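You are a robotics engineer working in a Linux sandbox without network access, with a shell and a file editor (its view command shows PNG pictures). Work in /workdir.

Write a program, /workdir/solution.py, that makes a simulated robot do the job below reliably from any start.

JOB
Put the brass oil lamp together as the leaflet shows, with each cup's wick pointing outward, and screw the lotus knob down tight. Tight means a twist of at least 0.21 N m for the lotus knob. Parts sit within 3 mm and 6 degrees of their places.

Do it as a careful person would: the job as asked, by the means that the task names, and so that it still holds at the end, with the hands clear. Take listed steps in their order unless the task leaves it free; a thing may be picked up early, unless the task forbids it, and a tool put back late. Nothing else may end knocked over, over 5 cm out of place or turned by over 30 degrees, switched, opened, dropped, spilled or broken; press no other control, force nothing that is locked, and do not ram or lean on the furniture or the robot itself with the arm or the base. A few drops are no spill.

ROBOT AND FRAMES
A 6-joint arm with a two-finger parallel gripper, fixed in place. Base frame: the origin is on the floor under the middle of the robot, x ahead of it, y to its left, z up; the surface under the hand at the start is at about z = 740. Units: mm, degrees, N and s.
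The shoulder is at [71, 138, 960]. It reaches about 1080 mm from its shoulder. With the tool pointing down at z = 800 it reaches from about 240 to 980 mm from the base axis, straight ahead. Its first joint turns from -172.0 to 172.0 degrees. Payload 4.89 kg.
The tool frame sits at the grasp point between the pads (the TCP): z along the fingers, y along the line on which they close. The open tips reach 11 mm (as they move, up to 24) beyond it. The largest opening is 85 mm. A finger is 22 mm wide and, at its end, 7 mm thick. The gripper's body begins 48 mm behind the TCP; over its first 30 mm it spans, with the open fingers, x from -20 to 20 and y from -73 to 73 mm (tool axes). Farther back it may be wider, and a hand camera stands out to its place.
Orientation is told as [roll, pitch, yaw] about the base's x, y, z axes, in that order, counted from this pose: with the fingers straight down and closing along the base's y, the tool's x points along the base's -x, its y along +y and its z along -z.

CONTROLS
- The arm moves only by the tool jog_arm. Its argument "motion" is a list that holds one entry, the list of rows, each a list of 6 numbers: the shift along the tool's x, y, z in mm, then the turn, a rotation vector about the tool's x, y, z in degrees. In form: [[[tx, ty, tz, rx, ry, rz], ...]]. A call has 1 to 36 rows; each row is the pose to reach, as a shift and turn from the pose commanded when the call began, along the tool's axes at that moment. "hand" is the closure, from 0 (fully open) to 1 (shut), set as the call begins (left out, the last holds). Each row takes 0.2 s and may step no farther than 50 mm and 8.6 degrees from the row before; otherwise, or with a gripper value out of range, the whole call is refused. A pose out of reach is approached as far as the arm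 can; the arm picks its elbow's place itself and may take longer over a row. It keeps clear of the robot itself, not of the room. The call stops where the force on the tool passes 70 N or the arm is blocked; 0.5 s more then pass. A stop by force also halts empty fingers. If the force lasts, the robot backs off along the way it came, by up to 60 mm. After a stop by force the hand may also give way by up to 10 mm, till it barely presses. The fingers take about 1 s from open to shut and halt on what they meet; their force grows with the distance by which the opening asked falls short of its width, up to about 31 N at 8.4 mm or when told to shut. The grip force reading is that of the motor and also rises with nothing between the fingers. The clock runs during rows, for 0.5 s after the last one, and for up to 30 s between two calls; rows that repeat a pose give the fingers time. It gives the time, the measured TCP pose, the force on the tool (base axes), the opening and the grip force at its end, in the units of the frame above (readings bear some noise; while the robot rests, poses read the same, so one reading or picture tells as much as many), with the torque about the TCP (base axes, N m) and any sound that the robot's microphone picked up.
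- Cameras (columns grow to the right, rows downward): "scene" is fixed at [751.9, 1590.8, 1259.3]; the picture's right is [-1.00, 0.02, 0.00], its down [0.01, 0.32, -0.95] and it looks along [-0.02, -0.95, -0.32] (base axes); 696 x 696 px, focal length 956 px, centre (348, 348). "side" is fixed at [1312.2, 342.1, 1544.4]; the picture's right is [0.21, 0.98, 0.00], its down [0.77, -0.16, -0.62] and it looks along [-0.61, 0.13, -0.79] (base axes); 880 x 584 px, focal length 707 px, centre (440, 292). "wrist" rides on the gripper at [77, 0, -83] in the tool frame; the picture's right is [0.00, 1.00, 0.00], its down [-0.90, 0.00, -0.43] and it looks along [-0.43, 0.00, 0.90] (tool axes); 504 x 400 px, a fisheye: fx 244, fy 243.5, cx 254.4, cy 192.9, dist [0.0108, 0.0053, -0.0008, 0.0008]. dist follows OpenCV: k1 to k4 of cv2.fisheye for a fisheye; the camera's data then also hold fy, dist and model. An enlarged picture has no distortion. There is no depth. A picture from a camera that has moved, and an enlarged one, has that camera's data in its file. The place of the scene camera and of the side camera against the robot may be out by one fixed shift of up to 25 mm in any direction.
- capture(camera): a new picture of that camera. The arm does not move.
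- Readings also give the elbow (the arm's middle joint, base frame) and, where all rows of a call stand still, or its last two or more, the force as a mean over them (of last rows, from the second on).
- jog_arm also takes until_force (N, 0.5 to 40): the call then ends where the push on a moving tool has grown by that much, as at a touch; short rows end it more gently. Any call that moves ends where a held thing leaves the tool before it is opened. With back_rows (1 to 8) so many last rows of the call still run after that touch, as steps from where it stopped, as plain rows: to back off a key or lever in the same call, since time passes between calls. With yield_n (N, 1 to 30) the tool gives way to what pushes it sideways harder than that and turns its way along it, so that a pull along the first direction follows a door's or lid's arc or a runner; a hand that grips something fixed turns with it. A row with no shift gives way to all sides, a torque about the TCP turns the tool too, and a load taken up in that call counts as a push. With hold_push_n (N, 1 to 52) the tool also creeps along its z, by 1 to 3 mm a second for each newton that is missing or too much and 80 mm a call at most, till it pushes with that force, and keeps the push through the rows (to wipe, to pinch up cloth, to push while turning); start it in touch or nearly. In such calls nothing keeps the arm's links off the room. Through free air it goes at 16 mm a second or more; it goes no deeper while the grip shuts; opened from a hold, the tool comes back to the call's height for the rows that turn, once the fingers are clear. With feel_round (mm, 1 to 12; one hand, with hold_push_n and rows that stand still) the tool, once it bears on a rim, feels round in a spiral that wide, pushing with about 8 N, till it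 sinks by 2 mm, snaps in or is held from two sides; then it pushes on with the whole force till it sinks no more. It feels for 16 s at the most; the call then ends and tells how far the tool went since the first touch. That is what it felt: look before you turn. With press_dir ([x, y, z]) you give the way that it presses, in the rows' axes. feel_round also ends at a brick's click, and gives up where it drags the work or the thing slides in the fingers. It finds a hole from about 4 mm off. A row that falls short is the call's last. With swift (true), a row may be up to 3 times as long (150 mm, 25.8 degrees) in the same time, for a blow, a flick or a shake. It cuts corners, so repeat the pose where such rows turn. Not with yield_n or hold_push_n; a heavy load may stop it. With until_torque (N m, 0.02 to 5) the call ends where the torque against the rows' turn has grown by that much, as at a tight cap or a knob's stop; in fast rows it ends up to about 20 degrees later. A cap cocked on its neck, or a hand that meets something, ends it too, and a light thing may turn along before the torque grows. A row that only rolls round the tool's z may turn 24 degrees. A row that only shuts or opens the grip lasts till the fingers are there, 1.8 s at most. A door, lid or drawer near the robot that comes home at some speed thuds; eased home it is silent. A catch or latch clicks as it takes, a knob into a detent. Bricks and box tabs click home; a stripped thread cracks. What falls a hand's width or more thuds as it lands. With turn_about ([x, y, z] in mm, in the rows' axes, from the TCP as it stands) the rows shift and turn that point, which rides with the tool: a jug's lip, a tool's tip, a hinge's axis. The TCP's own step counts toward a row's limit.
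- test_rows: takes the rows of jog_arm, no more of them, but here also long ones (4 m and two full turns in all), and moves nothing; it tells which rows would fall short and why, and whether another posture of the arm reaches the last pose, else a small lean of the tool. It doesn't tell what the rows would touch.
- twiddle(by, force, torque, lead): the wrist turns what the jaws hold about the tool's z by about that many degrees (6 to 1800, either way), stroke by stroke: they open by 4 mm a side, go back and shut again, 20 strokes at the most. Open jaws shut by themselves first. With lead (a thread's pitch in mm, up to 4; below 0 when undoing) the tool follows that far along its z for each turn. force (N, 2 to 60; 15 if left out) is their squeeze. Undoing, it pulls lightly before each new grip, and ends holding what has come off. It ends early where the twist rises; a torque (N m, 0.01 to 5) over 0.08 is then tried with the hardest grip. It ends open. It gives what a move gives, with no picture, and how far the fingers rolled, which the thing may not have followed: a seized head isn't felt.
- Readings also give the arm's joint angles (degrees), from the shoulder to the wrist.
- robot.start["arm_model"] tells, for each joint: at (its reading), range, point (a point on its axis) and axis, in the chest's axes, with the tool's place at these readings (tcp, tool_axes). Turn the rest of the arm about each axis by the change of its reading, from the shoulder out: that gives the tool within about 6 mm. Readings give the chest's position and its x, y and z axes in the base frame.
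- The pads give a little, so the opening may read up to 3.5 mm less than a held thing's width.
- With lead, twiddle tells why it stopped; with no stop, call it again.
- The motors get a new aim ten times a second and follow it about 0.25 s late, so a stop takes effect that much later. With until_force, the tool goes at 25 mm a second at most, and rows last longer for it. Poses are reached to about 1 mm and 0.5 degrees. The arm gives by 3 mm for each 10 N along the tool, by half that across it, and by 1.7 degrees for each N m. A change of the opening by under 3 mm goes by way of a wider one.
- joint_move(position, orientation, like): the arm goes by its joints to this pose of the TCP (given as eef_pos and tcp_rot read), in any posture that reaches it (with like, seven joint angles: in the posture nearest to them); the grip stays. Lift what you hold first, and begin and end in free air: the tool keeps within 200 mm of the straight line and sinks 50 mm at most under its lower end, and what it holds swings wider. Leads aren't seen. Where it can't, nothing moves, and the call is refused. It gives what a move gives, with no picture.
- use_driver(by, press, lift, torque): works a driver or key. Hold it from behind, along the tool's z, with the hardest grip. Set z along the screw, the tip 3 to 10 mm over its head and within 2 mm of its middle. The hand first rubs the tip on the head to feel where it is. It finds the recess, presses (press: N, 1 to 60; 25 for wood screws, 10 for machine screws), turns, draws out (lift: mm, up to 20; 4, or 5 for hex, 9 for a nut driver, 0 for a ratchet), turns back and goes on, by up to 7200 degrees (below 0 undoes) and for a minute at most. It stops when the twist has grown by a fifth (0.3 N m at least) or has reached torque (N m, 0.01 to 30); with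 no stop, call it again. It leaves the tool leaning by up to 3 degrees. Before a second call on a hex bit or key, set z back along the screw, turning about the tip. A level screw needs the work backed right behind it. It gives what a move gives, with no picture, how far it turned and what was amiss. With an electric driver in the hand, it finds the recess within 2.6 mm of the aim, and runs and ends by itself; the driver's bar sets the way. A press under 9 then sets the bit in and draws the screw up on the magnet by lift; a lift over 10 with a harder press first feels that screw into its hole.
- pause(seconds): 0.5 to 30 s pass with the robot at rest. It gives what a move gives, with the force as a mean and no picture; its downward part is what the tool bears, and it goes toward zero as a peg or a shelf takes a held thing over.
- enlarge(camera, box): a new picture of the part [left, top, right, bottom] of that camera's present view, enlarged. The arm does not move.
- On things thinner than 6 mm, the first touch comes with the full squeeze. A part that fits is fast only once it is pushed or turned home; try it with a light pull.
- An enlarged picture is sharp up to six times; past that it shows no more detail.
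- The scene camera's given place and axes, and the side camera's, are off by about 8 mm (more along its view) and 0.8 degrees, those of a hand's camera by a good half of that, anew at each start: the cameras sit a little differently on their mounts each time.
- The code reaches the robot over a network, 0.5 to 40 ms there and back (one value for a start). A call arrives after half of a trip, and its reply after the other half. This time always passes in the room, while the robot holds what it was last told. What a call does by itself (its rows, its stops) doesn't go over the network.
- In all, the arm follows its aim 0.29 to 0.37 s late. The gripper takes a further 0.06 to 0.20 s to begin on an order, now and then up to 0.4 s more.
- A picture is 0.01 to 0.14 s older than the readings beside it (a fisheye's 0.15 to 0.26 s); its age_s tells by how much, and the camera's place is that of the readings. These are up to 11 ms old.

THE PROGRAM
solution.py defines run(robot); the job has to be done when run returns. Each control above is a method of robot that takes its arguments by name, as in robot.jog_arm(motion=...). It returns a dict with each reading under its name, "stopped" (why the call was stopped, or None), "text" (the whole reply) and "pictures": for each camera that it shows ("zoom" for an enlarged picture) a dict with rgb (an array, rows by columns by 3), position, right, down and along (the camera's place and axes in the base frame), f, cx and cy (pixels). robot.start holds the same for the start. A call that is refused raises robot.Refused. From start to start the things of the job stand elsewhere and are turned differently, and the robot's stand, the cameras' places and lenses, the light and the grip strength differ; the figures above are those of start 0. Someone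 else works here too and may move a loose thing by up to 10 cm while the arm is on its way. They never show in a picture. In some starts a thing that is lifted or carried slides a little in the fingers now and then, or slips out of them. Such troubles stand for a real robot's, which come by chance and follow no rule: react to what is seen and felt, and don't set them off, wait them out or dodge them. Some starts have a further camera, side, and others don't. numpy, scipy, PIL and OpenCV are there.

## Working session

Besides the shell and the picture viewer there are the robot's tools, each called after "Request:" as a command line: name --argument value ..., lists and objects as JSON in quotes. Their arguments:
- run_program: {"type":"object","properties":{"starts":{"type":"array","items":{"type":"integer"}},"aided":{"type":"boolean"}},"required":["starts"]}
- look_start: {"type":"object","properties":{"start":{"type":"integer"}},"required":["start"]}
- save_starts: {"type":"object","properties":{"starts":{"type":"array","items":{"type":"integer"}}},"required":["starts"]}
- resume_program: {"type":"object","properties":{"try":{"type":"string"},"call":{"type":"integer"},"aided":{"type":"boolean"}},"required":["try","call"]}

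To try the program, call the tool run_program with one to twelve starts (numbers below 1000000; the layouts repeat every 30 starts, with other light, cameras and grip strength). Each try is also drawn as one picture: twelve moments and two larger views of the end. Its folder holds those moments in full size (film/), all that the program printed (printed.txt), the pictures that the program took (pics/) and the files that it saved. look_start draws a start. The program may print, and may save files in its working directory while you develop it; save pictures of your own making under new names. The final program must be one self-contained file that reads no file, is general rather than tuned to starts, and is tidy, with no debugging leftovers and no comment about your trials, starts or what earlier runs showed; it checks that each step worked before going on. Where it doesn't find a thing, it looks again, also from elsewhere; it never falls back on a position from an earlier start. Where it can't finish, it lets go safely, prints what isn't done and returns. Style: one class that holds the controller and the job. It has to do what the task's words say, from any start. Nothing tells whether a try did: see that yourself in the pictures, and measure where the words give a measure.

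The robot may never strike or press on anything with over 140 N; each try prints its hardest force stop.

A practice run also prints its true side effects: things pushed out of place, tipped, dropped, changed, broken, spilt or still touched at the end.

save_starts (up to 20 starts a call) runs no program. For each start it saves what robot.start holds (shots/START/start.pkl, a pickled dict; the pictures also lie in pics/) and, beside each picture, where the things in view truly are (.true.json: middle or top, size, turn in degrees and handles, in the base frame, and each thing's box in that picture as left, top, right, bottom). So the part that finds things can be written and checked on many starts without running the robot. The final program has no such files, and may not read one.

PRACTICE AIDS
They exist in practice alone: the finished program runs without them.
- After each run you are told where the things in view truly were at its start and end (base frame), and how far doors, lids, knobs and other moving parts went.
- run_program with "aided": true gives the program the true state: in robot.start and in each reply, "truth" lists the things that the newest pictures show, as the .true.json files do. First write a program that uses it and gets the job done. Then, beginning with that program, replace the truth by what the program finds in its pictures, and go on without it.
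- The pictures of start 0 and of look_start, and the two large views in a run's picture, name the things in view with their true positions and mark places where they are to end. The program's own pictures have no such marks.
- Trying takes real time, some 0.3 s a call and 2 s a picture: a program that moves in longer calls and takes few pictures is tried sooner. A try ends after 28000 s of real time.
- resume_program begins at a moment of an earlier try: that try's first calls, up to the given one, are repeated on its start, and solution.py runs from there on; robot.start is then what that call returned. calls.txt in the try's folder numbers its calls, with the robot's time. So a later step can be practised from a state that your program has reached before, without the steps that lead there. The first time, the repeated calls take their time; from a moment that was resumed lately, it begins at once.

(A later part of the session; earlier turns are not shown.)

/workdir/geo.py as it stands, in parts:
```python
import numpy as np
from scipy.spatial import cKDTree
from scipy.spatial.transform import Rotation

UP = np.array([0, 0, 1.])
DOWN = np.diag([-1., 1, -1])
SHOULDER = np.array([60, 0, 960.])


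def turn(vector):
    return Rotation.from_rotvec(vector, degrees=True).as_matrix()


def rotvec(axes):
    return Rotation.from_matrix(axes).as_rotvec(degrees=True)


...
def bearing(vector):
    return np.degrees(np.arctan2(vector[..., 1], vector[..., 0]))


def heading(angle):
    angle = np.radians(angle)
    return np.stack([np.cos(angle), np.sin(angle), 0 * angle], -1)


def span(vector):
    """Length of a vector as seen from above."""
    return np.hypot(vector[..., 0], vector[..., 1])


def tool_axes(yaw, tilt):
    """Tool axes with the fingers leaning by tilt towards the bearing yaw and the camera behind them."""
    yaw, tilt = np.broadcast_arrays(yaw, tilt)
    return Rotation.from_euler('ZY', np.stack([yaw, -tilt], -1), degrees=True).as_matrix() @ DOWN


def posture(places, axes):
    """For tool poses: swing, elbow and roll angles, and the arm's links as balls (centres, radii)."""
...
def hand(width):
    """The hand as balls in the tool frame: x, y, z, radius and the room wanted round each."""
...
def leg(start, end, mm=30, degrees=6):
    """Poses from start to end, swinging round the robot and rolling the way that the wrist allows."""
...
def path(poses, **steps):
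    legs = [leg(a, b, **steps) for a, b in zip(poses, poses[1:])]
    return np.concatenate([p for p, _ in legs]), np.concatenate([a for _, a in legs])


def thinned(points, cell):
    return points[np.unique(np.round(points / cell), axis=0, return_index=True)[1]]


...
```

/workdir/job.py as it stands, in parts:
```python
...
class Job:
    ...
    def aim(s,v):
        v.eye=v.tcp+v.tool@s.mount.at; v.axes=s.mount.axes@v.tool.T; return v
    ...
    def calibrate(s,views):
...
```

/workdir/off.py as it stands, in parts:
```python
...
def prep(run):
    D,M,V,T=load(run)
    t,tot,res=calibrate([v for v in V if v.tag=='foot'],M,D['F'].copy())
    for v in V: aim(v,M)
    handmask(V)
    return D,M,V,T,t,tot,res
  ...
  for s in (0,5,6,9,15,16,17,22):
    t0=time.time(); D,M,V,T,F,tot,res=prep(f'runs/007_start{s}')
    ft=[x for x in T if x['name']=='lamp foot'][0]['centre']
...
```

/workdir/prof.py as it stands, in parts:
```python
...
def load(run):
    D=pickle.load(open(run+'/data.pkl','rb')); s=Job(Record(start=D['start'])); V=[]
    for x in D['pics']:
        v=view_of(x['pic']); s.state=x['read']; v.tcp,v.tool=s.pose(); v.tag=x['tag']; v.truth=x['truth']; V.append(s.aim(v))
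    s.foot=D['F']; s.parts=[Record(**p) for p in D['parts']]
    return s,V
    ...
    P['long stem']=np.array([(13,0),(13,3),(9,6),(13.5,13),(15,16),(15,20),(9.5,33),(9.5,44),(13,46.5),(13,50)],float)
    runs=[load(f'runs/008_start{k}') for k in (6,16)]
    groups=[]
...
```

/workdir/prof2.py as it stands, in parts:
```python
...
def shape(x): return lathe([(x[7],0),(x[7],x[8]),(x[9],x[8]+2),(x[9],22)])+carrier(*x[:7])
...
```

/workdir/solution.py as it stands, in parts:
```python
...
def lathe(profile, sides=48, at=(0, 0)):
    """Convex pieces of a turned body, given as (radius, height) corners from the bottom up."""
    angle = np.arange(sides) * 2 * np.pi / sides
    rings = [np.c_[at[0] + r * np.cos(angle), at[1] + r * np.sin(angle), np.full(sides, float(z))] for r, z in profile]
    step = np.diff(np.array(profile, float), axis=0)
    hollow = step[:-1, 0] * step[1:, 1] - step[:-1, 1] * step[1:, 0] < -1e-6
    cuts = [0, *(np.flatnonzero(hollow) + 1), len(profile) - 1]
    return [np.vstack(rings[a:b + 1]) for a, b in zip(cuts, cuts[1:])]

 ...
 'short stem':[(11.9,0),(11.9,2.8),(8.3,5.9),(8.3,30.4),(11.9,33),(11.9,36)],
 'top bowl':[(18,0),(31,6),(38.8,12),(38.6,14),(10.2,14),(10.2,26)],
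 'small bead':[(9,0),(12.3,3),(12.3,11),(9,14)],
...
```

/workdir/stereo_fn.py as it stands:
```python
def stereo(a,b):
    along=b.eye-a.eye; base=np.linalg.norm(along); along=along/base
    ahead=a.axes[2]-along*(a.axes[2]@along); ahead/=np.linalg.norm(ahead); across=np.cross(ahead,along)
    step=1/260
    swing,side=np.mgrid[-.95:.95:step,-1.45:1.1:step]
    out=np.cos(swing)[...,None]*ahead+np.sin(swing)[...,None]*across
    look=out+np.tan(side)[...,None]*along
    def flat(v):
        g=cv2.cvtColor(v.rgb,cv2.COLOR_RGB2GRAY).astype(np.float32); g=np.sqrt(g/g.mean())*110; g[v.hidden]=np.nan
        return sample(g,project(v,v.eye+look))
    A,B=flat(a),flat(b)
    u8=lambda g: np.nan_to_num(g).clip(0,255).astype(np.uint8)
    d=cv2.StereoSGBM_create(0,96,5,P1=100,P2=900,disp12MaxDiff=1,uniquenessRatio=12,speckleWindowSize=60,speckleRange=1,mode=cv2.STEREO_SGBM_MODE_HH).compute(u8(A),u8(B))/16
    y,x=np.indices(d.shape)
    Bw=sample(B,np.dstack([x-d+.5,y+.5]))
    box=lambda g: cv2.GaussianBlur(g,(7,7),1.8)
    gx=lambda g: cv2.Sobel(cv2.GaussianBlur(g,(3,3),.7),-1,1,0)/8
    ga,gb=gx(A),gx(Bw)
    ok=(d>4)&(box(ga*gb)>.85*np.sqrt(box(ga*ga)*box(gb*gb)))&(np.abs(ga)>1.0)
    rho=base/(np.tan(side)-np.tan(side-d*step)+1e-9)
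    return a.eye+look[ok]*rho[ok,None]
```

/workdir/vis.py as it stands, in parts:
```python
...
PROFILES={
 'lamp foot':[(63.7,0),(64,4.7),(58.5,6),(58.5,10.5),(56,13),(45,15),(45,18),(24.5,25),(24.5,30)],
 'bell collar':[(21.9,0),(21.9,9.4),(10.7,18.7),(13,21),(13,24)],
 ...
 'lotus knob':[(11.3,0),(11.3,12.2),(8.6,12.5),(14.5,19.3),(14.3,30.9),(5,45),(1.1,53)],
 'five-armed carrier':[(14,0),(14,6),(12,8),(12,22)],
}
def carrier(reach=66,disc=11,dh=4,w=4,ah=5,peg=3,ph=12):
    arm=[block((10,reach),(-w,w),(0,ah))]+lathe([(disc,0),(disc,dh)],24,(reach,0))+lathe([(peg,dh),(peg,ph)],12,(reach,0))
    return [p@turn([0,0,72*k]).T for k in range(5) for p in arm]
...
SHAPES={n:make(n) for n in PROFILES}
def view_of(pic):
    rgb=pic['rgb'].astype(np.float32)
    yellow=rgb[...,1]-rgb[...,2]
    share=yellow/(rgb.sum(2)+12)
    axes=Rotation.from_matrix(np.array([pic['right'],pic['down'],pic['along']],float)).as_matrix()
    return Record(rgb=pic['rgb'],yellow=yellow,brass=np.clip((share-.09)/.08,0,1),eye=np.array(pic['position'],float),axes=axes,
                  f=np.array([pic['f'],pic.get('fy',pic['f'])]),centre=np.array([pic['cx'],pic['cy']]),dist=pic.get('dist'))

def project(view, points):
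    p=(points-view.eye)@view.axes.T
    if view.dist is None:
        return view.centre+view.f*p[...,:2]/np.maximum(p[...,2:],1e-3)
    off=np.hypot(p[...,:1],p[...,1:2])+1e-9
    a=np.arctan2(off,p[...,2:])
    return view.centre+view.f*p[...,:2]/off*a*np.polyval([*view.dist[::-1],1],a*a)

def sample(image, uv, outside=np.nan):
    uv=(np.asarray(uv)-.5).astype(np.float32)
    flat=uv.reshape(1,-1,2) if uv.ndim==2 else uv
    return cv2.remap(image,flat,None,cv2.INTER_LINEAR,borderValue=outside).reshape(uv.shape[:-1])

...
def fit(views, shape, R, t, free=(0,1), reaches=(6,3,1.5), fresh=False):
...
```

View /workdir/v/a.png

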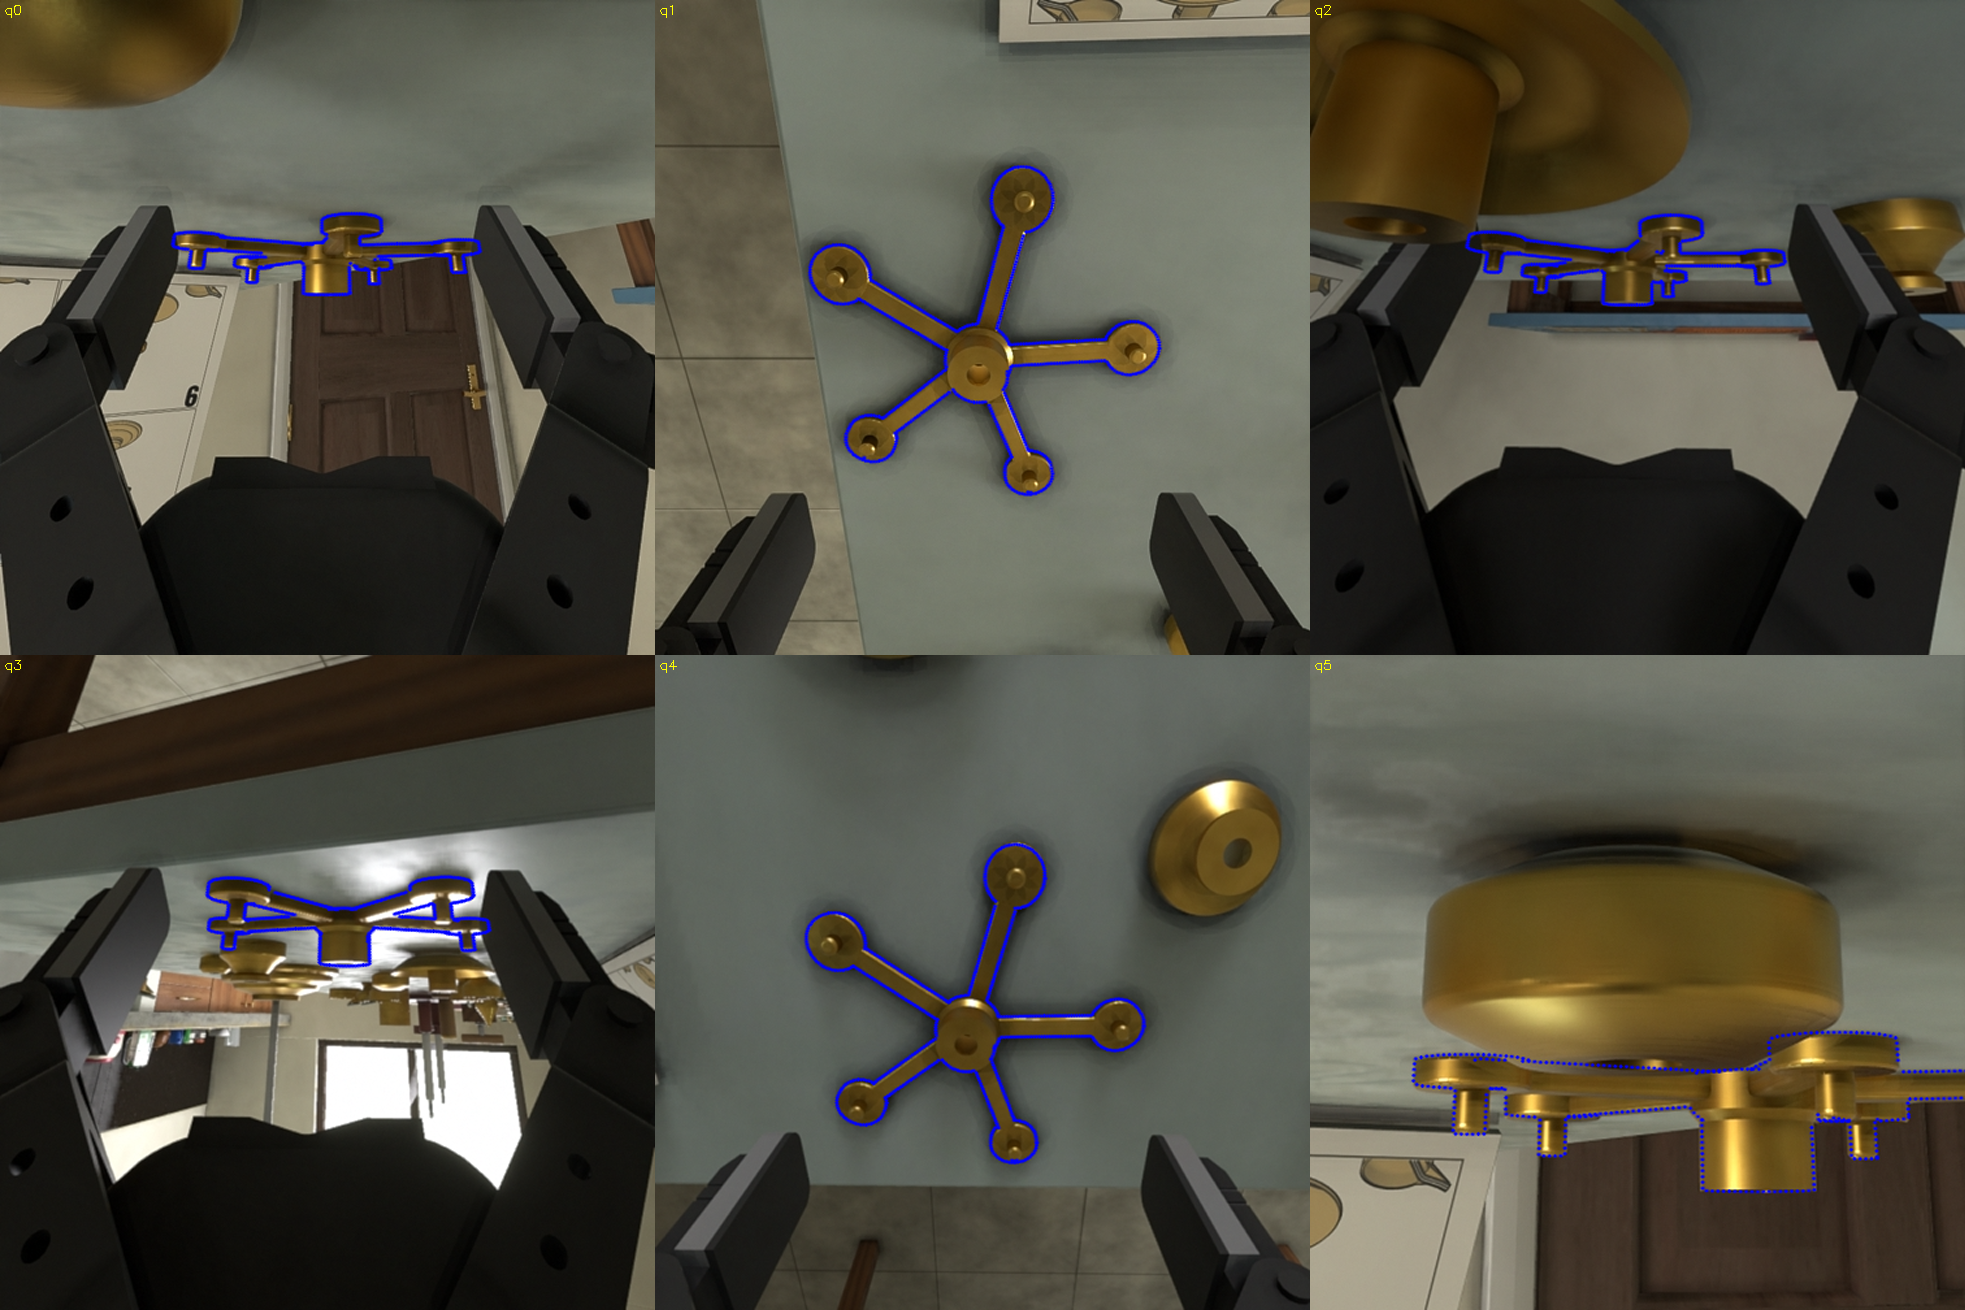

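```bash
cd /workdir && python3 - <<'EOF'
s=open('vis.py').read()
s=s.replace("def carrier(reach=66,disc=11,dh=4,w=4,ah=5,peg=3,ph=12):","def carrier(reach=64.2,disc=11.2,dh=4.1,w=3.9,ah=4.6,peg=3.1,ph=13.1):").replace("[(14,0),(14,6),(12,8),(12,22)]","[(13.9,0),(13.9,6.6),(11.5,8.6),(11.5,22)]")
open('vis.py','w').write(s)
EOF
cat geo.py vis.py stereo_fn.py job.py exp.py > solution.py
cat > det.py <<'EOF'
from off import *
from geo import span
for s in (0,5,6,9,15,16,17,22):
    t0=time.time(); D,M,V,T,F,tot,res=prep(f'runs/007_start{s}')
    A=[v for v in V if v.tag=='a']; raw=[v for v in V if v.dist is not None]
    gx=np.mgrid[-560:561:3,-560:561:3].transpose(1,2,0); G=np.dstack([gx+F[:2],np.full(gx.shape[:2],F[2]+10)])
    b=np.array([sample(v.brass,project(v,G)) for v in raw]); n=(~np.isnan(b)).sum(0); occ=np.nansum(b,0)/np.maximum(n,3)
    occ=cv2.GaussianBlur(occ.astype(np.float32),(0,0),1)
    k,lab,st,cen=cv2.connectedComponentsWithStats((occ>.72).astype(np.uint8)); print(s,F[2].round(1))
    for i in range(1,k):
        if st[i,4]<8: continue
        c=np.array([F[0]-560+3*cen[i,1],F[1]-560+3*cen[i,0],F[2]])
        if np.linalg.norm(c-F)<60: continue
        tr=min(T,key=lambda t:np.hypot(*(t['centre']-c)[:2])); d=np.hypot(*(tr['centre']-c)[:2])
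        sc=[]
        for nme in SHAPES:
            if nme in('lamp foot','five-armed carrier'): continue
            R,t,q=fit(A,SHAPES[nme][:-1] if nme=='oil cup' else SHAPES[nme],np.eye(3),c); sc.append((q,nme,t))
        sc.sort(key=lambda x:-x[0])
        name=tr['name'] if d<15 else '-'
        if name!=sc[0][1] and sc[0][0]>.35 or (name in SHAPES and name!='five-armed carrier' and (sc[0][0]-sc[1][0]<.15 or name!=sc[0][1] or sc[0][0]<.5)): print('   ',name,round(span(c-F)),st[i,4],[(round(q,2),n_) for q,n_,t in sc[:2]])
EOF
python3 det.py
```

```text
0 740.9
    - 527 33 [(0.47, 'small bead'), (0.2, 'bell collar')]
    press barrel 316 332 [(0.42, 'bell collar'), (0.12, 'oil cup')]
    lotus knob 98 52 [(0.39, 'lotus knob'), (0.35, 'short stem')]
    bell collar 133 125 [(0.61, 'wide ring'), (0.54, 'bell collar')]
    long stem 188 68 [(0.61, 'long stem'), (0.51, 'small bead')]
5 736.8
    lotus knob 300 66 [(0.46, 'lotus knob'), (0.33, 'short stem')]
    - 241 72 [(0.59, 'oil cup'), (0.33, 'wide ring')]
    - 172 28 [(0.4, 'small bead'), (0.34, 'short stem')]
    - 138 30 [(0.38, 'small bead'), (0.34, 'short stem')]
    bell collar 151 120 [(0.65, 'wide ring'), (0.43, 'bell collar')]
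6 739.6
    small bead 260 38 [(0.47, 'small bead'), (0.25, 'short stem')]
    - 381 396 [(0.4, 'bell collar'), (0.13, 'oil cup')]
    long stem 304 80 [(0.62, 'long stem'), (0.52, 'small bead')]
    bell collar 250 138 [(0.69, 'wide ring'), (0.44, 'bell collar')]
9 737.8
    - 401 420 [(0.41, 'bell collar'), (0.14, 'lotus knob')]
    - 394 40 [(0.36, 'wide ring'), (0.35, 'bell collar')]
    - 349 74 [(0.46, 'oil cup'), (0.35, 'wide ring')]
    lotus knob 192 61 [(0.45, 'lotus knob'), (0.31, 'long stem')]
    bell collar 149 123 [(0.59, 'wide ring'), (0.54, 'bell collar')]
15 741.3
    - 301 75 [(0.62, 'oil cup'), (0.33, 'wide ring')]
    lotus knob 175 57 [(0.51, 'lotus knob'), (0.36, 'short stem')]
    - 290 83 [(0.69, 'oil cup'), (0.35, 'wide ring')]
    - 421 405 [(0.37, 'bell collar'), (0.17, 'lotus knob')]
    bell collar 149 127 [(0.6, 'bell collar'), (0.57, 'wide ring')]
16 743.7
    - 598 16 [(0.45, 'small bead'), (0.22, 'wide ring')]
    press barrel 365 351 [(0.47, 'bell collar'), (0.14, 'lotus knob')]
    lotus knob 296 58 [(0.4, 'lotus knob'), (0.33, 'small bead')]
    bell collar 139 121 [(0.59, 'wide ring'), (0.54, 'bell collar')]
    - 155 53 [(0.51, 'oil cup'), (0.37, 'wide ring')]
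    - 225 23 [(0.37, 'small bead'), (0.36, 'short stem')]
    long stem 224 79 [(0.59, 'long stem'), (0.49, 'small bead')]
17 740.8
    - 386 346 [(0.41, 'bell collar'), (0.12, 'oil cup')]
    - 282 78 [(0.64, 'oil cup'), (0.32, 'wide ring')]
    lotus knob 211 58 [(0.45, 'lotus knob'), (0.34, 'small bead')]
    - 275 24 [(0.41, 'small bead'), (0.33, 'short stem')]
22 740.6
    press barrel 370 362 [(0.41, 'bell collar'), (0.12, 'lotus knob')]
    - 595 10 [(0.39, 'small bead'), (0.14, 'lotus knob')]
    wide ring 258 124 [(0.54, 'wide ring'), (0.39, 'oil cup')]
    bell collar 219 151 [(0.67, 'wide ring'), (0.54, 'bell collar')]
```

```bash
cd /workdir && cat > t6.py <<'EOF'
from prof import *
for k in (6,16):
  for mode in (0,1,2):
    s,V=load(f'runs/008_start{k}'); D=pickle.load(open(f'runs/008_start{k}/data.pkl','rb'))
    d=[]
    for v,x in zip(V,D['pics']):
        w=view_of(x['pic']); T=w.axes.T@s.nominal
        d.append([*rotvec(T@v.tool.T),*(w.eye-T@[77,0,-83]-v.tcp)])
        if mode>=1: v.tool=T
        if mode==2: v.tcp=w.eye-T@[77,0,-83]
    if mode==0: print(np.mean(d,0).round(3),np.std(d,0).round(3))
    FV=[v for v in V if v.tag=='foot']; s.calibrate(FV)
    e=np.array([fit([s.aim(v)],SHAPES['lamp foot'],np.eye(3),s.foot,reaches=(2,1))[1]-s.foot for v in FV]); print(mode,span(e).round(2))
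print(x['pic']['position'],x['pic']['right'],x['pic'].keys())
EOF
python3 t6.py
```

```text
[-1.300e-02 -4.300e-02  1.000e-03  8.470e-01 -1.448e+00  1.100e-01] [0.037 0.053 0.034 0.144 0.16  0.186]
foot [ 619.3  -171.49  740.29] [ 80.86   1.06 -82.01] 0.099
0 [0.44 0.12 0.22 0.22 0.11 0.05 0.11 0.07 0.1  0.16 0.22 0.19]
foot [ 619.6  -171.57  739.77] [ 81.27   1.1  -81.39] 0.105
1 [0.24 0.16 0.16 0.21 0.09 0.13 0.23 0.13 0.04 0.08 0.21 0.29]
foot [ 620.42 -173.    739.51] [ 81.37   1.16 -81.11] 0.093
2 [0.02 0.03 0.08 0.18 0.21 0.15 0.18 0.17 0.32 0.01 0.16 0.15]
[ 0.038 -0.018 -0.044  1.278  0.46   0.179] [0.131 0.082 0.05  0.136 0.214 0.18 ]
foot [268.64 805.25 739.19] [ 75.21   4.05 -82.18] 0.124
0 [0.15 0.1  0.1  0.34 0.07 0.1  0.13 0.28 0.16 0.18 0.08 0.17]
foot [268.75 805.55 739.48] [ 74.81   4.7  -82.22] 0.103
1 [0.21 0.15 0.19 0.15 0.14 0.03 0.17 0.05 0.16 0.22 0.11 0.49]
foot [270.01 806.05 739.98] [ 74.67   4.75 -82.5 ] 0.117
2 [0.16 0.2  0.28 0.08 0.19 0.04 0.57 0.06 0.3  0.25 0.11 0.06]
[-21.8 610.1 920.2] [ 5.e-03  1.e+00 -6.e-04] dict_keys(['position', 'right', 'down', 'along', 'f', 'cx', 'cy', 'age_s', 'rgb'])
```

```bash
cd /workdir && mkdir -p old && cp vis.py geo.py job.py off.py st.py prof.py prof2.py stereo_fn.py kin.py ctl.py old/ && cat > vis.py <<'EOF'


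# ---------------------------------------------------------------- the kit

def circle(radius, height, count=16):
    return radius * heading(np.arange(count) * 360 / count) + height * UP


def lathe(profile, sides=48):
    """Convex pieces of a turned body, given as (radius, height) corners from the bottom up."""
    rings = [circle(radius, height, sides) for radius, height in profile]
    step = np.diff(np.array(profile, float), axis=0)
    hollow = step[:-1, 0] * step[1:, 1] - step[:-1, 1] * step[1:, 0] < 0
    cuts = [0, *(np.flatnonzero(hollow) + 1), len(profile) - 1]
    return [np.vstack(rings[a:b + 1]) for a, b in zip(cuts, cuts[1:])]


def thinned(points, cell):
    return points[np.unique(np.round(points / cell), axis=0, return_index=True)[1]]


def kind(shape, width=0., floor=0.):
    """A sort of part: its convex pieces, points all over it, its width at the grip and the pads' lowest height."""
    skin = []
    for piece in shape:
        n = int(np.ptp(piece, axis=0).max() / 3) + 1
        blend = np.array([(i, j, n - i - j) for i in range(n + 1) for j in range(n + 1 - i)]) / n
        skin.append((blend @ piece[ConvexHull(piece).simplices]).reshape(-1, 3))
    skin = thinned(np.vstack(skin), 3)
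    return Record(shape=shape, skin=skin, height=max(p[:, 2].max() for p in shape), width=width, floor=floor)


COLLAR, LONG_STEM, RING, CARRIER, CUP = 'bell collar', 'long stem', 'wide ring', 'five-armed carrier', 'oil cup'
SHORT_STEM, BOWL, BEAD, KNOB = 'short stem', 'top bowl', 'small bead', 'lotus knob'
ORDER = [COLLAR, LONG_STEM, RING, CARRIER, *[CUP] * 5, SHORT_STEM, BOWL, BEAD, KNOB]
ROD_TOP, PEG_REACH, PEG_SEAT, PEG_TOP = 230, 64.1, 4.1, 13.1
ROD = np.vstack([circle(4, z, 8) for z in range(30, ROD_TOP + 1, 2)])
ARM = [np.array([(x, y, z) for x in (10, PEG_REACH) for y in (-3.9, 3.9) for z in (0, 4.6)]),
       *(piece + [PEG_REACH, 0, 0]
         for piece in lathe([(11.2, 0), (11.2, PEG_SEAT), (3.1, PEG_SEAT), (3.1, PEG_TOP)], 24))]
SPOUT = np.array([(15.3, -9.5, 26), (15.3, 9.5, 26), (31.5, 0, 26), (17.8, 0, 17.5)])
FOOT = kind(lathe([(63.7, 0), (64, 4.7), (58.5, 6), (58.5, 10.5), (56, 13), (45, 15), (45, 18), (24.5, 25),
                   (24.5, 30)]))
KIT = {
    COLLAR: kind(lathe([(21.9, 0), (21.9, 9.4), (10.7, 18.7), (13, 21), (13, 24)]), 44, 2.5),
    LONG_STEM: kind(lathe([(12.8, 0), (12.8, 2.9), (8.7, 6.1), (14.8, 15.5), (14.4, 19.5), (9.3, 30), (9.3, 44.4),
                           (12.8, 47.2), (12.8, 50)]), 26, 36),
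    RING: kind(lathe([(11, 0), (19.6, 4.2), (19.8, 14), (10.8, 18)]), 40, 3),
    CARRIER: kind(lathe([(13.9, 0), (13.9, 6.6), (11.5, 8.6), (11.5, 22)])
                  + [piece @ turn(72 * k * UP).T for k in range(5) for piece in ARM], 23, 10),
    CUP: kind(lathe([(10.8, 0), (10.8, 2), (7.8, 5.1), (8.8, 9.3), (17.8, 15.3), (18, 26)]) + [SPOUT], 36, 12),
    SHORT_STEM: kind(lathe([(11.9, 0), (11.9, 2.8), (8.3, 5.9), (8.3, 30.4), (11.9, 33), (11.9, 36)]), 24, 24),
    BOWL: kind(lathe([(18, 0), (31, 6), (38.8, 12), (38.6, 14), (10.2, 14), (10.2, 26)]), 21, 13),
    BEAD: kind(lathe([(9, 0), (12.3, 3), (12.3, 11), (9, 14)]), 25, 2.5),
    KNOB: kind(lathe([(11.3, 0), (11.3, 12.2), (8.6, 12.5), (14.5, 19.3), (14.3, 30.9), (5, 45), (1.1, 53)]), 28, 17),
}


# ---------------------------------------------------------------- pictures

def view_of(picture):
    """A picture with its camera, how yellow each pixel is and how much it looks like brass (0 to 1)."""
    rgb = picture['rgb'].astype(np.float32)
    yellow = rgb[..., 1] - rgb[..., 2]
    axes = Rotation.from_matrix(np.array([picture[k] for k in ('right', 'down', 'along')], float)).as_matrix()
    return Record(grey=rgb.mean(2), yellow=yellow, brass=np.clip((yellow / (rgb.sum(2) + 12) - .09) / .08, 0, 1),
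                  eye=np.array(picture['position'], float), axes=axes, dist=picture.get('dist'),
                  f=np.array([picture['f'], picture.get('fy', picture['f'])]),
                  centre=np.array([picture['cx'], picture['cy']]))


def project(view, points):
    p = (points - view.eye) @ view.axes.T
    if view.dist is None:
        return view.centre + view.f * p[..., :2] / np.maximum(p[..., 2:], 1)
    aside = span(p)[..., None] + 1e-9
    angle = np.arctan2(aside, p[..., 2:])
    return view.centre + view.f * p[..., :2] / aside * angle * np.polyval([*view.dist[::-1], 1], angle ** 2)


def sample(image, pixels):
    """The image's values at these places; nan outside it."""
    pixels = (pixels - .5).astype(np.float32)
    grid = pixels[:, None] if pixels.ndim == 2 else pixels
    return cv2.remap(image, grid, None, cv2.INTER_LINEAR, borderValue=np.nan).reshape(pixels.shape[:-1])


def blank_out(view, centres, radii):
    """Marks as unknown what lies behind these balls or outside a fisheye's round."""
    hidden = np.full(view.grey.shape, view.dist is not None, np.uint8)
    if view.dist is not None:
        cv2.circle(hidden, view.centre.astype(int).tolist(), int(1.06 * view.f[0]), 0, -1)
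    ahead = (centres - view.eye) @ view.axes[2] > radii + 10
    centres, radii = centres[ahead], radii[ahead, None] + 2
    middles = project(view, centres)
    sizes = np.max([span(project(view, centres + radii * axis) - middles) for axis in view.axes[:2]], 0)
    for middle, size in zip(middles.astype(int).tolist(), sizes):
        cv2.circle(hidden, middle, int(1.1 * size), 1, -1)
    view.brass[hidden > 0] = view.grey[hidden > 0] = np.nan


def outline(view, shape, axes, place, count=160):
    """Points of a shape that lie on its silhouette (in its own frame), and their normals in the picture."""
    hulls = []
    for piece in shape:
        pixels = project(view, piece @ axes.T + place)
        order = cv2.convexHull(pixels.astype(np.float32), returnPoints=False)[:, 0]
        hulls.append((piece[np.r_[order, order[0]]], pixels[np.r_[order, order[0]]]))
    every = np.vstack([pixels for _, pixels in hulls])
    low, size = every.min(0), np.ptp(every, axis=0).max() + 1e-6
    covered = np.zeros((256, 256), np.uint8)
    points, spots, normals = [], [], []
    for corners, pixels in hulls:
        pixels = (pixels - low) * 240 / size + 8
        cv2.fillConvexPoly(covered, np.round(pixels * 16).astype(np.int32), 1, shift=4)
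        edge = np.diff(pixels, axis=0)
        length = span(edge) + 1e-9
        arc = np.r_[0, np.cumsum(length)]
        steps = np.arange(0, arc[-1], 770 / count)
        i = np.searchsorted(arc, steps, 'right') - 1
        share = ((steps - arc[i]) / length[i])[:, None]
        points.append(corners[i] + share * (corners[i + 1] - corners[i]))
        spots.append(pixels[i] + share * edge[i])
        normals.append(edge[i, ::-1] * [1, -1] / length[i, None])
    points, spots, normals = map(np.vstack, (points, spots, normals))
    column, row = np.round(spots + 2 * normals).astype(int).T
    free = covered[row, column] == 0
    return points[free], normals[free]


def brass_edges(view, pixels, normals, reach):
    """How far out along each normal the brass ends (pixels); nan where it doesn't within reach."""
    steps = np.arange(-reach - 4, reach + 4.1, .5)
    line = pixels[:, None] + steps[:, None] * normals[:, None]
    brass, yellow = sample(view.brass, line), np.nan_to_num(sample(view.yellow, line))
    total, unknown = np.nancumsum(brass, 1), np.cumsum(np.isnan(brass), 1)
    i = np.arange(8, len(steps) - 8)
    drop = (total[:, i - 1] - total[:, i - 7] - total[:, i + 6] + total[:, i]) / 6
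    drop *= unknown[:, i + 8] == unknown[:, i - 8]
    best, rows = np.argmax(drop - .25 * np.abs(steps[i]) / reach, 1), np.arange(len(pixels))
    near = i[best, None] + np.arange(-5, 6)
    fall = np.maximum(-np.diff(yellow[rows[:, None], near], axis=1), 0) ** 2 + 1e-9
    offset = (fall * (steps[near[:, 1:]] - .25)).sum(1) / fall.sum(1)
    return np.where(drop[rows, best] > .45, offset, np.nan)


def measure(view, rim, axes, place, reach):
    """For the outline points in view: place, direction of measure, offset of the edge (mm) and its likely error."""
    corners, normals = rim
    points = corners @ axes.T + place
    pixels = project(view, points)
    shown = ~np.isnan(sample(view.brass, pixels))
    if not shown.any():
        return np.zeros((0, 3)), np.zeros((0, 3)), np.zeros(0), np.zeros(0)
    points, pixels, normals = points[shown], pixels[shown], normals[shown]
    way = np.stack([((project(view, points + step) - pixels) * normals).sum(1) for step in np.eye(3) / 10], 1) * 10
    scale = np.linalg.norm(way, axis=1)
    offset = brass_edges(view, pixels, normals, int(np.clip(reach * np.median(scale) + 1, 2, 120)))
    return points, way / scale[:, None], offset / scale, np.hypot(.35, .45 / scale)


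def solve(matrix, values, errors, spread, stiffness, rest=0.):
    """Least squares that ignores values further off than about spread; stiffness pulls the result towards rest."""
    known = ~np.isnan(values)
    matrix, values, errors = matrix[known], values[known], errors[known]
    result = np.zeros(matrix.shape[1])
    for wider in (4, 2, 1, 1, 1):
        weighted = matrix.T / errors ** 2 / (1 + ((values - matrix @ result) / (wider * spread)) ** 2) ** 2
        result = np.linalg.solve(weighted @ matrix + np.diag(stiffness), weighted @ values + stiffness * rest)
    return result


def fit(views, shape, axes, place, free=(0, 1), reaches=(6, 3, 1.5), count=160):
    """Moves a shape (free: 0 to 2 shifts, 3 to 5 turns) onto the brass outlines; tells what share of it matches."""
    free, rims = list(free), None
    for reach in reaches:
        if rims is None or max(free) > 2:
            rims = [outline(view, shape, axes, place, count) for view in views]
        points, way, offset, error = map(np.concatenate, zip(
            *[measure(view, rim, axes, place, reach) for view, rim in zip(views, rims)]))
        if len(offset) < 25:
            return axes, place, 0.
        matrix, step = np.c_[way, np.radians(np.cross(points - place, way))][:, free], np.zeros(6)
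        step[free] = solve(matrix, offset, error, reach / 3, np.full(len(free), .2))
        axes, place = turn(step[3:]) @ axes, place + step[:3]
    return axes, place, np.nan_to_num(np.exp(-((offset - matrix @ step[free]) / error) ** 2 / 2)).mean()


def brassiness(views, points):
    """The share of the views that show brass at each point."""
    values = np.array([sample(view.brass, project(view, points)) for view in views])
    return np.nansum(values, 0) / np.maximum((~np.isnan(values)).sum(0), min(len(views), 3))


def foot_scores(views, places):
    """How much a broad round brass foot seems to stand at each place."""
    inner, outer = np.r_[circle(56, 8), circle(36, 22, 8)], np.r_[circle(78, 8), circle(25, 62, 8)]
    return brassiness(views, places[:, None] + inner).mean(1) - brassiness(views, places[:, None] + outer).mean(1)


def stereo(a, b):
    """Points in space from two fisheye views that lie side by side."""
    base = np.linalg.norm(b.eye - a.eye)
    along = (b.eye - a.eye) / base
    across = np.cross(a.axes[2], along)
    across /= np.linalg.norm(across)
    step = 1 / 260
    swing, aside = np.mgrid[-.95:.95:step, -1.45:1.1:step][..., None]
    rays = np.cos(swing) * np.cross(along, across) + np.sin(swing) * across + np.tan(aside) * along
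    left, right = (sample(110 * np.sqrt(v.grey / np.nanmean(v.grey)), project(v, v.eye + rays)) for v in (a, b))
    matcher = cv2.StereoSGBM_create(0, 96, 5, P1=100, P2=900, disp12MaxDiff=1, uniquenessRatio=12,
                                    speckleWindowSize=60, speckleRange=1, mode=cv2.STEREO_SGBM_MODE_HH)
    shift = matcher.compute(*(np.nan_to_num(g).clip(0, 255).astype(np.uint8) for g in (left, right))) / 16
    row, column = np.indices(shift.shape)
    right = sample(right, np.dstack([column - shift, row]) + .5)
    left, right = (cv2.Sobel(cv2.GaussianBlur(g, (3, 3), .7), -1, 1, 0) / 8 for g in (left, right))
    both, one, other = (cv2.GaussianBlur(g, (7, 7), 1.8) for g in (left * right, left * left, right * right))
    sure = (shift > 4) & (both > .85 * np.sqrt(one * other)) & (np.abs(left) > 1)
    return a.eye + rays[sure] * base / (np.tan(aside[sure]) - np.tan(aside[sure] - step * shift[sure, None]))


def leaflets(cloud, table, centre):
    """The leaning A3 leaflets in a cloud, each filled in to its full size, and the rest of the cloud."""
    random, sheets = np.random.default_rng(0), [np.zeros((0, 3))]
    for _ in range(3):
        high = cloud[cloud[:, 2] > table + 45]
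        if len(high) < 100:
            break
        a, b, c = high[random.integers(len(high), size=(3, 1500))]
        normal = np.cross(b - a, c - a)
        normal /= np.linalg.norm(normal, axis=1, keepdims=True) + 1e-9
        votes = (np.abs(high @ normal.T - (a * normal).sum(1)) < 4).sum(0) * (np.abs(np.abs(normal[:, 2]) - .48) < .08)
        middle, normal = a[votes.argmax()], normal[votes.argmax()]
        for _ in range(10):
            edge = heading(bearing(normal) + 90)
            on = high[(np.abs((high - middle) @ normal) < 5) & (np.abs((high - middle) @ edge) < 230)]
            on = on[np.argsort(on @ edge)]
            on = max(np.split(on, np.flatnonzero(np.diff(on @ edge) > 25) + 1), key=len)
            if len(on) < 80:
                return np.vstack(sheets), cloud
            middle = on.mean(0)
            normal = np.linalg.svd(on - middle, full_matrices=False)[2][2]
        slope = np.cross(normal, edge)
        slope /= np.linalg.norm(slope) * np.sign(slope[2])
        first, last = np.percentile((on - middle) @ edge, [.3, 99.7])
        if last - first < 50 or np.ptp(on[:, 2]) < 70 or abs(slope[2] - .87) > .05:
            break
        unseen = np.full(2, max(420 - (last - first), 0))
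        unseen[int((middle - centre) @ edge < 0)] = min(unseen[0], 20)
        along, rise = np.meshgrid(np.linspace(first - unseen[0], last + unseen[1], 70),
                                  (np.linspace(table, table + 265, 50) - middle[2]) / slope[2])
        sheets.append(middle + along.reshape(-1, 1) * edge + rise.reshape(-1, 1) * slope)
        cloud = cloud[cKDTree(sheets[-1]).query(cloud)[0] > 22]
    return np.vstack(sheets), cloud
EOF
python3 - <<'EOF'
s=open('/workdir/geo.py').read()
s=s[:s.index("def thinned")].rstrip()+"\n"
s=s.replace("""import numpy as np
from scipy.spatial import cKDTree
""",'''"""Puts the brass oil lamp together as its leaflet shows and screws the lotus knob tight."""
from types import SimpleNamespace as Record

import cv2
import numpy as np
from scipy.ndimage import distance_transform_edt, maximum_filter
from scipy.optimize import linear_sum_assignment
from scipy.spatial import ConvexHull, cKDTree
''').replace("""SHOULDER = np.array([60, 0, 960.])

""","""SHOULDER = np.array([60, 0, 960.])


# ---------------------------------------------------------------- the robot's geometry
""")
open('/workdir/geo.py','w').write(s)
EOF
cat > job.py <<'EOF'


# ---------------------------------------------------------------- the job

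class Trouble(Exception):
    """A step went wrong; the text says how."""


class LampBuilder:
    def __init__(self, robot):
        self.robot, self.state = robot, robot.start
        self.lens = view_of(robot.start['pictures']['wrist'])
        place, axes = self.pose()
        self.mount = Record(at=(self.lens.eye - place) @ axes, axes=self.lens.axes @ axes)
        self.foot = np.array([0, 0, 740.])
        self.sheets = self.clutter = np.zeros((0, 3))
        self.loose, self.built, self.held = [], [], None

    # ------------------------------------------------------------ moving

    def pose(self):
        turned = Rotation.from_euler('xyz', self.state['tcp_rot'], degrees=True).as_matrix()
        return np.array(self.state['eef_pos'], float), turned @ DOWN

    def follow(self, places, axes, rest=0, **options):
        """Runs through the poses and rests on the last; False if the arm was stopped."""
        order = np.minimum(np.arange(len(places) + rest), len(places) - 1)
        places, axes = places[order], axes[order]
        while len(places):
            here, frame = self.pose()
            rows = np.c_[(places - here) @ frame, rotvec(frame.T @ axes)][:36]
            rows = rows[np.cumsum(np.linalg.norm(rows[:, 3:], axis=1) > 165) == 0]
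            self.state = self.robot.jog_arm(motion=[rows.tolist()], **options)
            if self.state['stopped']:
                return False
            places, axes = places[len(rows):], axes[len(rows):]
        return True

    def go(self, place, axes, rest=0, **options):
        return self.follow(*leg(self.pose(), (place, axes)), rest, **options)

    def obstacles(self, but=None, seat=None):
        """Points on all that stands about, but for one part and for what lies right under a seat."""
        points = np.vstack([self.sheets, self.clutter, FOOT.skin + self.foot,
                            *(part.skin @ part.axes.T + part.place
                              for part in self.loose + self.built if part is not but)])
        if seat is not None:
            points = points[(span(points - seat) > 45) | (points[:, 2] > seat[2] + 2)]
        return cKDTree(np.r_[points, ROD + self.foot])

    def room(self, obstacles, places, axes, balls):
        """For each pose, the least share of the wanted room that is left round arm and hand; -9 if out of reach."""
        swing, bend, roll, centres, radii = posture(places, axes)
        able = (bend > 8) & (bend < 150) & (np.abs(roll) < 170) & (np.abs(swing) < 168)
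        wanted = np.r_[np.full(len(radii), 15), balls[:, 4]]
        radii = np.r_[radii, balls[:, 3]]
        centres = np.concatenate([centres[able], places[able, None] + balls[:, :3] @ axes[able].swapaxes(1, 2)], 1)
        height = centres[..., 2] - self.foot[2] + np.where(radii < 5, 15, 0)
        gaps = np.minimum(obstacles.query(centres, distance_upper_bound=120)[0], height) - radii
        share = np.full(len(places), -9.)
        share[able] = np.minimum((gaps / wanted).min(1), 2)
        return share

    def body(self):
        """The hand and what it holds, as balls in the tool frame."""
        balls = hand(np.clip(self.state['gripper_width'], 0, 85))
        if self.held:
            skin = thinned(self.held.skin, 8) @ self.held.axes.T + self.held.place
            balls = np.r_[balls, np.c_[skin, np.tile([4, 5], (len(skin), 1))]]
        return balls

    def travel(self, place, axes, **options):
        """Goes to a pose by the straight way or, where that is too tight, by a way round."""
        obstacles, balls = self.obstacles(), self.body() * [1, 1, 1, 1, 2]
        ends = [self.pose(), (place, axes)]
        enough = .9 * min(1, *self.room(obstacles, *map(np.array, zip(*ends)), balls))
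        line = leg(*ends, mm=10, degrees=2)
        random, best, best_room = np.random.default_rng(0), ends, -np.inf
        for attempt in range(300):
            vias, bold = [], min(attempt / 40, 1)
            if attempt:
                top = max(ends[0][0][2], place[2]) + random.uniform(-20, 40 + 150 * bold)
                for i in np.sort(random.beta(.4, .4, 2) * (len(line[0]) - 1)).astype(int):
                    via = line[0][i] + random.normal(0, 70 * bold, 3)
                    vias.append((np.r_[via[:2], top], line[1][i]))
            poses = [ends[0], *vias, ends[1]]
            if self.room(obstacles, *path(poses, mm=60, degrees=16), balls).min() <= best_room:
                continue
            room = self.room(obstacles, *path(poses, mm=12, degrees=3), balls).min()
            if room > best_room:
                best, best_room = poses, room
            if best_room >= enough:
                break
        if best_room < min(enough, 0):
            raise Trouble('no free way for the arm')
        if not self.follow(*path(best), rest=2, **options):
            raise Trouble(self.state['stopped'])

    # ------------------------------------------------------------ looking

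    def aimed(self, view):
        view.eye, view.axes = view.tcp + view.tool @ self.mount.at, self.mount.axes @ view.tool.T
        return view

    def look(self, points=None, past=True):
        """A picture of the hand's camera, enlarged round the points if given, and blank behind the hand if past."""
        tcp, tool = self.pose()
        if points is None:
            picture = self.robot.capture(camera='wrist')['pictures']['wrist']
        else:
            self.lens.tcp, self.lens.tool = tcp, tool
            pixels, size = project(self.aimed(self.lens), points), np.array(self.lens.grey.shape[::-1])
            half = int(np.clip(np.ptp(pixels, axis=0).max() * .6 + 4, 42, size.min() / 2))
            middle = np.clip((pixels.min(0) + pixels.max(0)) / 2, half, size - half).astype(int)
            box = np.r_[middle - half, middle + half].tolist()
            picture = self.robot.enlarge(camera='wrist', box=box)['pictures']['zoom']
        view = view_of(picture)
        view.tcp, view.tool = tcp, tool
        self.aimed(view)
        if past:
            balls = self.body()
            blank_out(view, tcp + balls[:, :3] @ tool.T, balls[:, 3])
        return view

    def calibrate(self, views):
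        """Finds the foot and the camera's true seat on the hand together, from views all round the foot."""
        stiffness, moved = np.array([0, 0, 60, .3, .3, .3, 20, 20, 20]), np.zeros(9)
        moved[2] = self.foot[2] - 740
        for reach in (12, 6, 3, 1.5, 1):
            matrix, offsets, errors = [], [], []
            for view in map(self.aimed, views):
                rim = outline(view, FOOT.shape, np.eye(3), self.foot)
                points, way, offset, error = measure(view, rim, np.eye(3), self.foot, reach)
                matrix.append(np.c_[way, -way @ view.tool, -np.radians(np.cross(points - view.eye, way)) @ view.tool])
                offsets.append(offset)
                errors.append(error)
            step = solve(*map(np.concatenate, (matrix, offsets, errors)), reach / 3, stiffness + .01, -moved)
            moved += step
            self.foot = self.foot + step[:3]
            self.mount = Record(at=self.mount.at + step[3:6], axes=self.mount.axes @ turn(step[6:]).T)
        return fit(list(map(self.aimed, views)), FOOT.shape, np.eye(3), self.foot, reaches=(1.5,))[2]

    def table_grid(self, centre, half, cell):
        x, y = np.mgrid[-half:half + 1:cell, -half:half + 1:cell]
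        return np.dstack([centre[0] + x, centre[1] + y, np.full(x.shape, self.foot[2])])

    def spot_foot(self, views, centre, half, cell):
        """Sets the foot to its likeliest place in a square and tells how likely that is."""
        places = self.table_grid(centre, half, cell).reshape(-1, 3)
        places = places[(span(places - SHOULDER) > 250) & (span(places - SHOULDER) < 1000)]
        scores = np.concatenate([foot_scores(views, some) for some in np.array_split(places, 8)])
        self.foot = places[scores.argmax()]
        return scores.max()

    def overhead(self, centre, turned):
        """A pose high above everything from which the camera looks down on a place."""
        way = bearing(centre - SHOULDER)
        axes = tool_axes(way + turned, 8)
        place = np.r_[centre[:2], self.foot[2] + 350] - 30 * heading(way + turned)
        while span(place - SHOULDER) > 770 or posture(place[None], axes[None])[1][0] < 25:
            place = place - 10 * heading(way)
        return place, axes

    def survey(self):
        """Finds the foot, calibrates the camera on it, and maps the parts and all that stands in the way."""
        place, axes = self.pose()
        self.go(np.r_[place[:2], max(place[2], self.foot[2] + 350)], axes)
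        self.spot_foot([view_of(self.robot.start['pictures']['scene'])], SHOULDER, 1000, 10)
        pairs, zooms = [], []
        for turned in (150, 90, 30, -30, -90, -150):
            place, axes = self.overhead(self.foot, turned)
            self.go(place, axes, 2)
            first = self.look()
            self.spot_foot([first], self.foot, 30 if pairs else 200, 5)
            zooms.append(self.look(circle(80, 0) + self.foot))
            self.go(place - 45 * axes[:, 1] - 15 * UP, axes, 2)
            pairs.append((first, self.look()))
        if self.calibrate(zooms) < .5:
            raise Trouble('the lamp foot was not found')
        above = [view for pair in pairs for view in pair]
        cloud = self.map_obstacles(pairs)
        aslant = []
        for height, tilt, back in ((ROD_TOP + 30, 36, 15), (115, 36, 80), (105, 0, 100)):
            for place, axes in self.views_round(height, tilt, back):
                self.travel(place, axes)
                zooms.append(self.look(circle(66, 0) + self.foot))
                if tilt:
                    aslant.append(self.look())
        self.calibrate(zooms)
        self.loose = self.find_parts(list(map(self.aimed, above)), list(map(self.aimed, above[::2] + aslant)),
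                                     self.foot, 520)
        self.sort_parts()
        self.set_clutter(cloud)

    def views_round(self, height, tilt, back):
        """Up to three roomy poses that face the foot from different sides."""
        yaws = bearing(self.foot - SHOULDER) + np.arange(-150., 151, 10)
        places, axes = self.foot + height * UP - back * heading(yaws), tool_axes(yaws, tilt)
        roomy = np.flatnonzero(self.room(self.obstacles(), places, axes, self.body()) > 1.5)
        if not len(roomy):
            return []
        chosen = np.unique(roomy[np.abs(roomy[:, None] - np.linspace(3, 27, 3 if tilt else 2)).argmin(0)])
        here = posture(*(np.array([x]) for x in self.pose()))[2][0]
        return [(places[i], axes[i]) for i in (chosen if here > 0 else chosen[::-1])]

    def map_obstacles(self, pairs):
        """Finds the leaflets and returns the other points above the table that two pairs of views agree on."""
        clouds = [stereo(*map(self.aimed, pair)) for pair in pairs]
        clouds = [thinned(c[(c[:, 2] > self.foot[2] + 15) & (span(c - self.foot) < 800)], 3) for c in clouds]
        cloud = np.vstack(clouds)
        cloud = cloud[sum(cKDTree(c).query(cloud, distance_upper_bound=8)[0] < 8 for c in clouds) >= 2]
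        cloud = thinned(cloud[cKDTree(cloud).query_ball_point(cloud, 12, return_length=True) >= 10], 5)
        self.sheets, cloud = leaflets(cloud, self.foot[2], self.foot)
        self.set_clutter(cloud)
        return cloud

    def set_clutter(self, cloud):
        """Takes the points that belong to no known thing as solid down to the table."""
        self.clutter = np.zeros((0, 3))
        cloud = cloud[self.obstacles().query(cloud)[0] > 22]
        cloud = np.vstack([cloud - drop * UP for drop in range(0, 300, 8)])
        self.clutter = thinned(cloud[cloud[:, 2] > self.foot[2] + 5], 6)

    def find_parts(self, above, views, centre, half):
        """The brass things on the table round a place, each with how well every sort of part fits it."""
        grid = self.table_grid(centre, half, 3)
        solid = cv2.GaussianBlur(brassiness(above, grid + 10 * UP), (0, 0), 1) > .72
        depth = cv2.GaussianBlur(distance_transform_edt(solid) * 3, (0, 0), 1.2)
        peaks = (depth == maximum_filter(depth, 9)) & (depth > 4) & (span(grid - self.foot) > 70)
        eye, sheets, found = np.mean([view.eye for view in above], 0), cKDTree(self.sheets), []
        for place in grid[peaks][np.argsort(-depth[peaks])]:
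            if sheets.query(np.linspace(place + 10 * UP, eye, 100))[0].min() > 8:
                found.append(Record(place=place, fits={name: self.try_kind(name, views, place) for name in KIT}))
        return found

    def try_kind(self, name, views, place, reaches=(6, 3, 1.5)):
        """Fits one sort of part, standing near a place, to the views: (axes, place, match)."""
        shape = KIT[name].shape
        if name == CARRIER:
            yaws = np.arange(0., 72, 3)
            arms = place + 3 * UP + (heading(yaws[:, None] + np.arange(0, 360, 72))[:, :, None]
                                     * np.linspace(25, 70, 6)[:, None]).reshape(len(yaws), -1, 3)
            cover = brassiness(views, arms).mean(1)
            if np.ptp(cover) < .35:
                return np.eye(3), place, 0.
            return fit(views, shape, turn(yaws[cover.argmax()] * UP), place, (0, 1, 5), reaches, 300)
        axes, place, match = fit(views, shape[:-1] if name == CUP else shape, np.eye(3), place, reaches=reaches)
        if name == CUP and match > .3:
            yaws = np.arange(0., 360, 4)
            rim = np.array([(20, -4.5, 26), (20, 4.5, 26), (22.5, -4, 26), (22.5, 4, 26), (20, 0, 21)])
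            cover = brassiness(views, place + rim @ turn(yaws[:, None] * UP).swapaxes(1, 2)).mean(1)
            return fit(views, shape, turn(yaws[cover.argmax()] * UP), place, (0, 1, 5), (3, 2, 1.5))
        return axes, place, match

    def sort_parts(self):
        """Names the loose things so that they best make up what is still to be built in."""
        wanted = ORDER[len(self.built):]
        things = sorted(self.loose, key=lambda thing: -thing.fits[CARRIER][2])
        if things and things[0].fits[CARRIER][2] > .3:
            axes, place, _ = things[0].fits[CARRIER]
            star = cKDTree(KIT[CARRIER].skin @ axes.T + place)
            things[1:] = [thing for thing in things[1:] if star.query(thing.place)[0] > 6]
        self.loose = []
        for thing in sorted(things, key=lambda thing: -max(match for _, _, match in thing.fits.values())):
            if all(span(thing.place - other.place) > 22 for other in self.loose):
                thing.name, thing.axes, thing.skin = None, np.eye(3), np.zeros((0, 3))
                self.loose.append(thing)
        matches = np.array([[thing.fits[name][2] for name in wanted] for thing in self.loose]).reshape(-1, len(wanted))
        for i, j in zip(*linear_sum_assignment(matches, maximize=True)):
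            thing = self.loose[i]
            if matches[i, j] > .25:
                thing.name, (thing.axes, thing.place, _) = wanted[j], thing.fits[wanted[j]]
                alike = [name for name in set(wanted) if thing.fits[name][2] >= .85 * matches[i, j]]
                thing.skin = np.vstack([KIT[name].skin for name in alike])
EOF
cat > dev_survey.py <<'EOF'
import pickle,time
class Tape:
    """records every reply so that the run can be replayed offline"""
    def __init__(s,robot): s.r=robot; s.start=robot.start; s.Refused=robot.Refused; s.log=[]; s.truth={}; s.see(robot.start)
    def see(s,r):
        for t in r.get('truth') or []:
            old=[k for k in s.truth if k[0]==t['name'] and (t['name'] not in('oil cup','leaflet') or span(np.array(k[1])-t['centre'])<30)]
            for k in old: del s.truth[k]
            s.truth[t['name'],tuple(t['centre'])]=t
    def __getattr__(s,n):
        def call(**k):
            r=getattr(s.r,n)(**k); s.see(r); s.log.append((n,k,r)); return r
        return call
def run(robot):
    T=Tape(robot); s=LampBuilder(T)
    try: s.survey()
    finally: pickle.dump(dict(start=robot.start,log=T.log,truth=list(T.truth.values())),open('tape.pkl','wb'))
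    print(s.foot.round(1),[t.name for t in s.loose if t.name].__len__(),len(s.loose),s.state['clock'],[l for l in s.state['text'].split('\n') if 'hardest' in l])
EOF
cat geo.py vis.py job.py dev_survey.py > solution.py; time python3 -c "import solution"
```

```text
real	0m5.076s
user	0m4.048s
sys	0m0.509s
```

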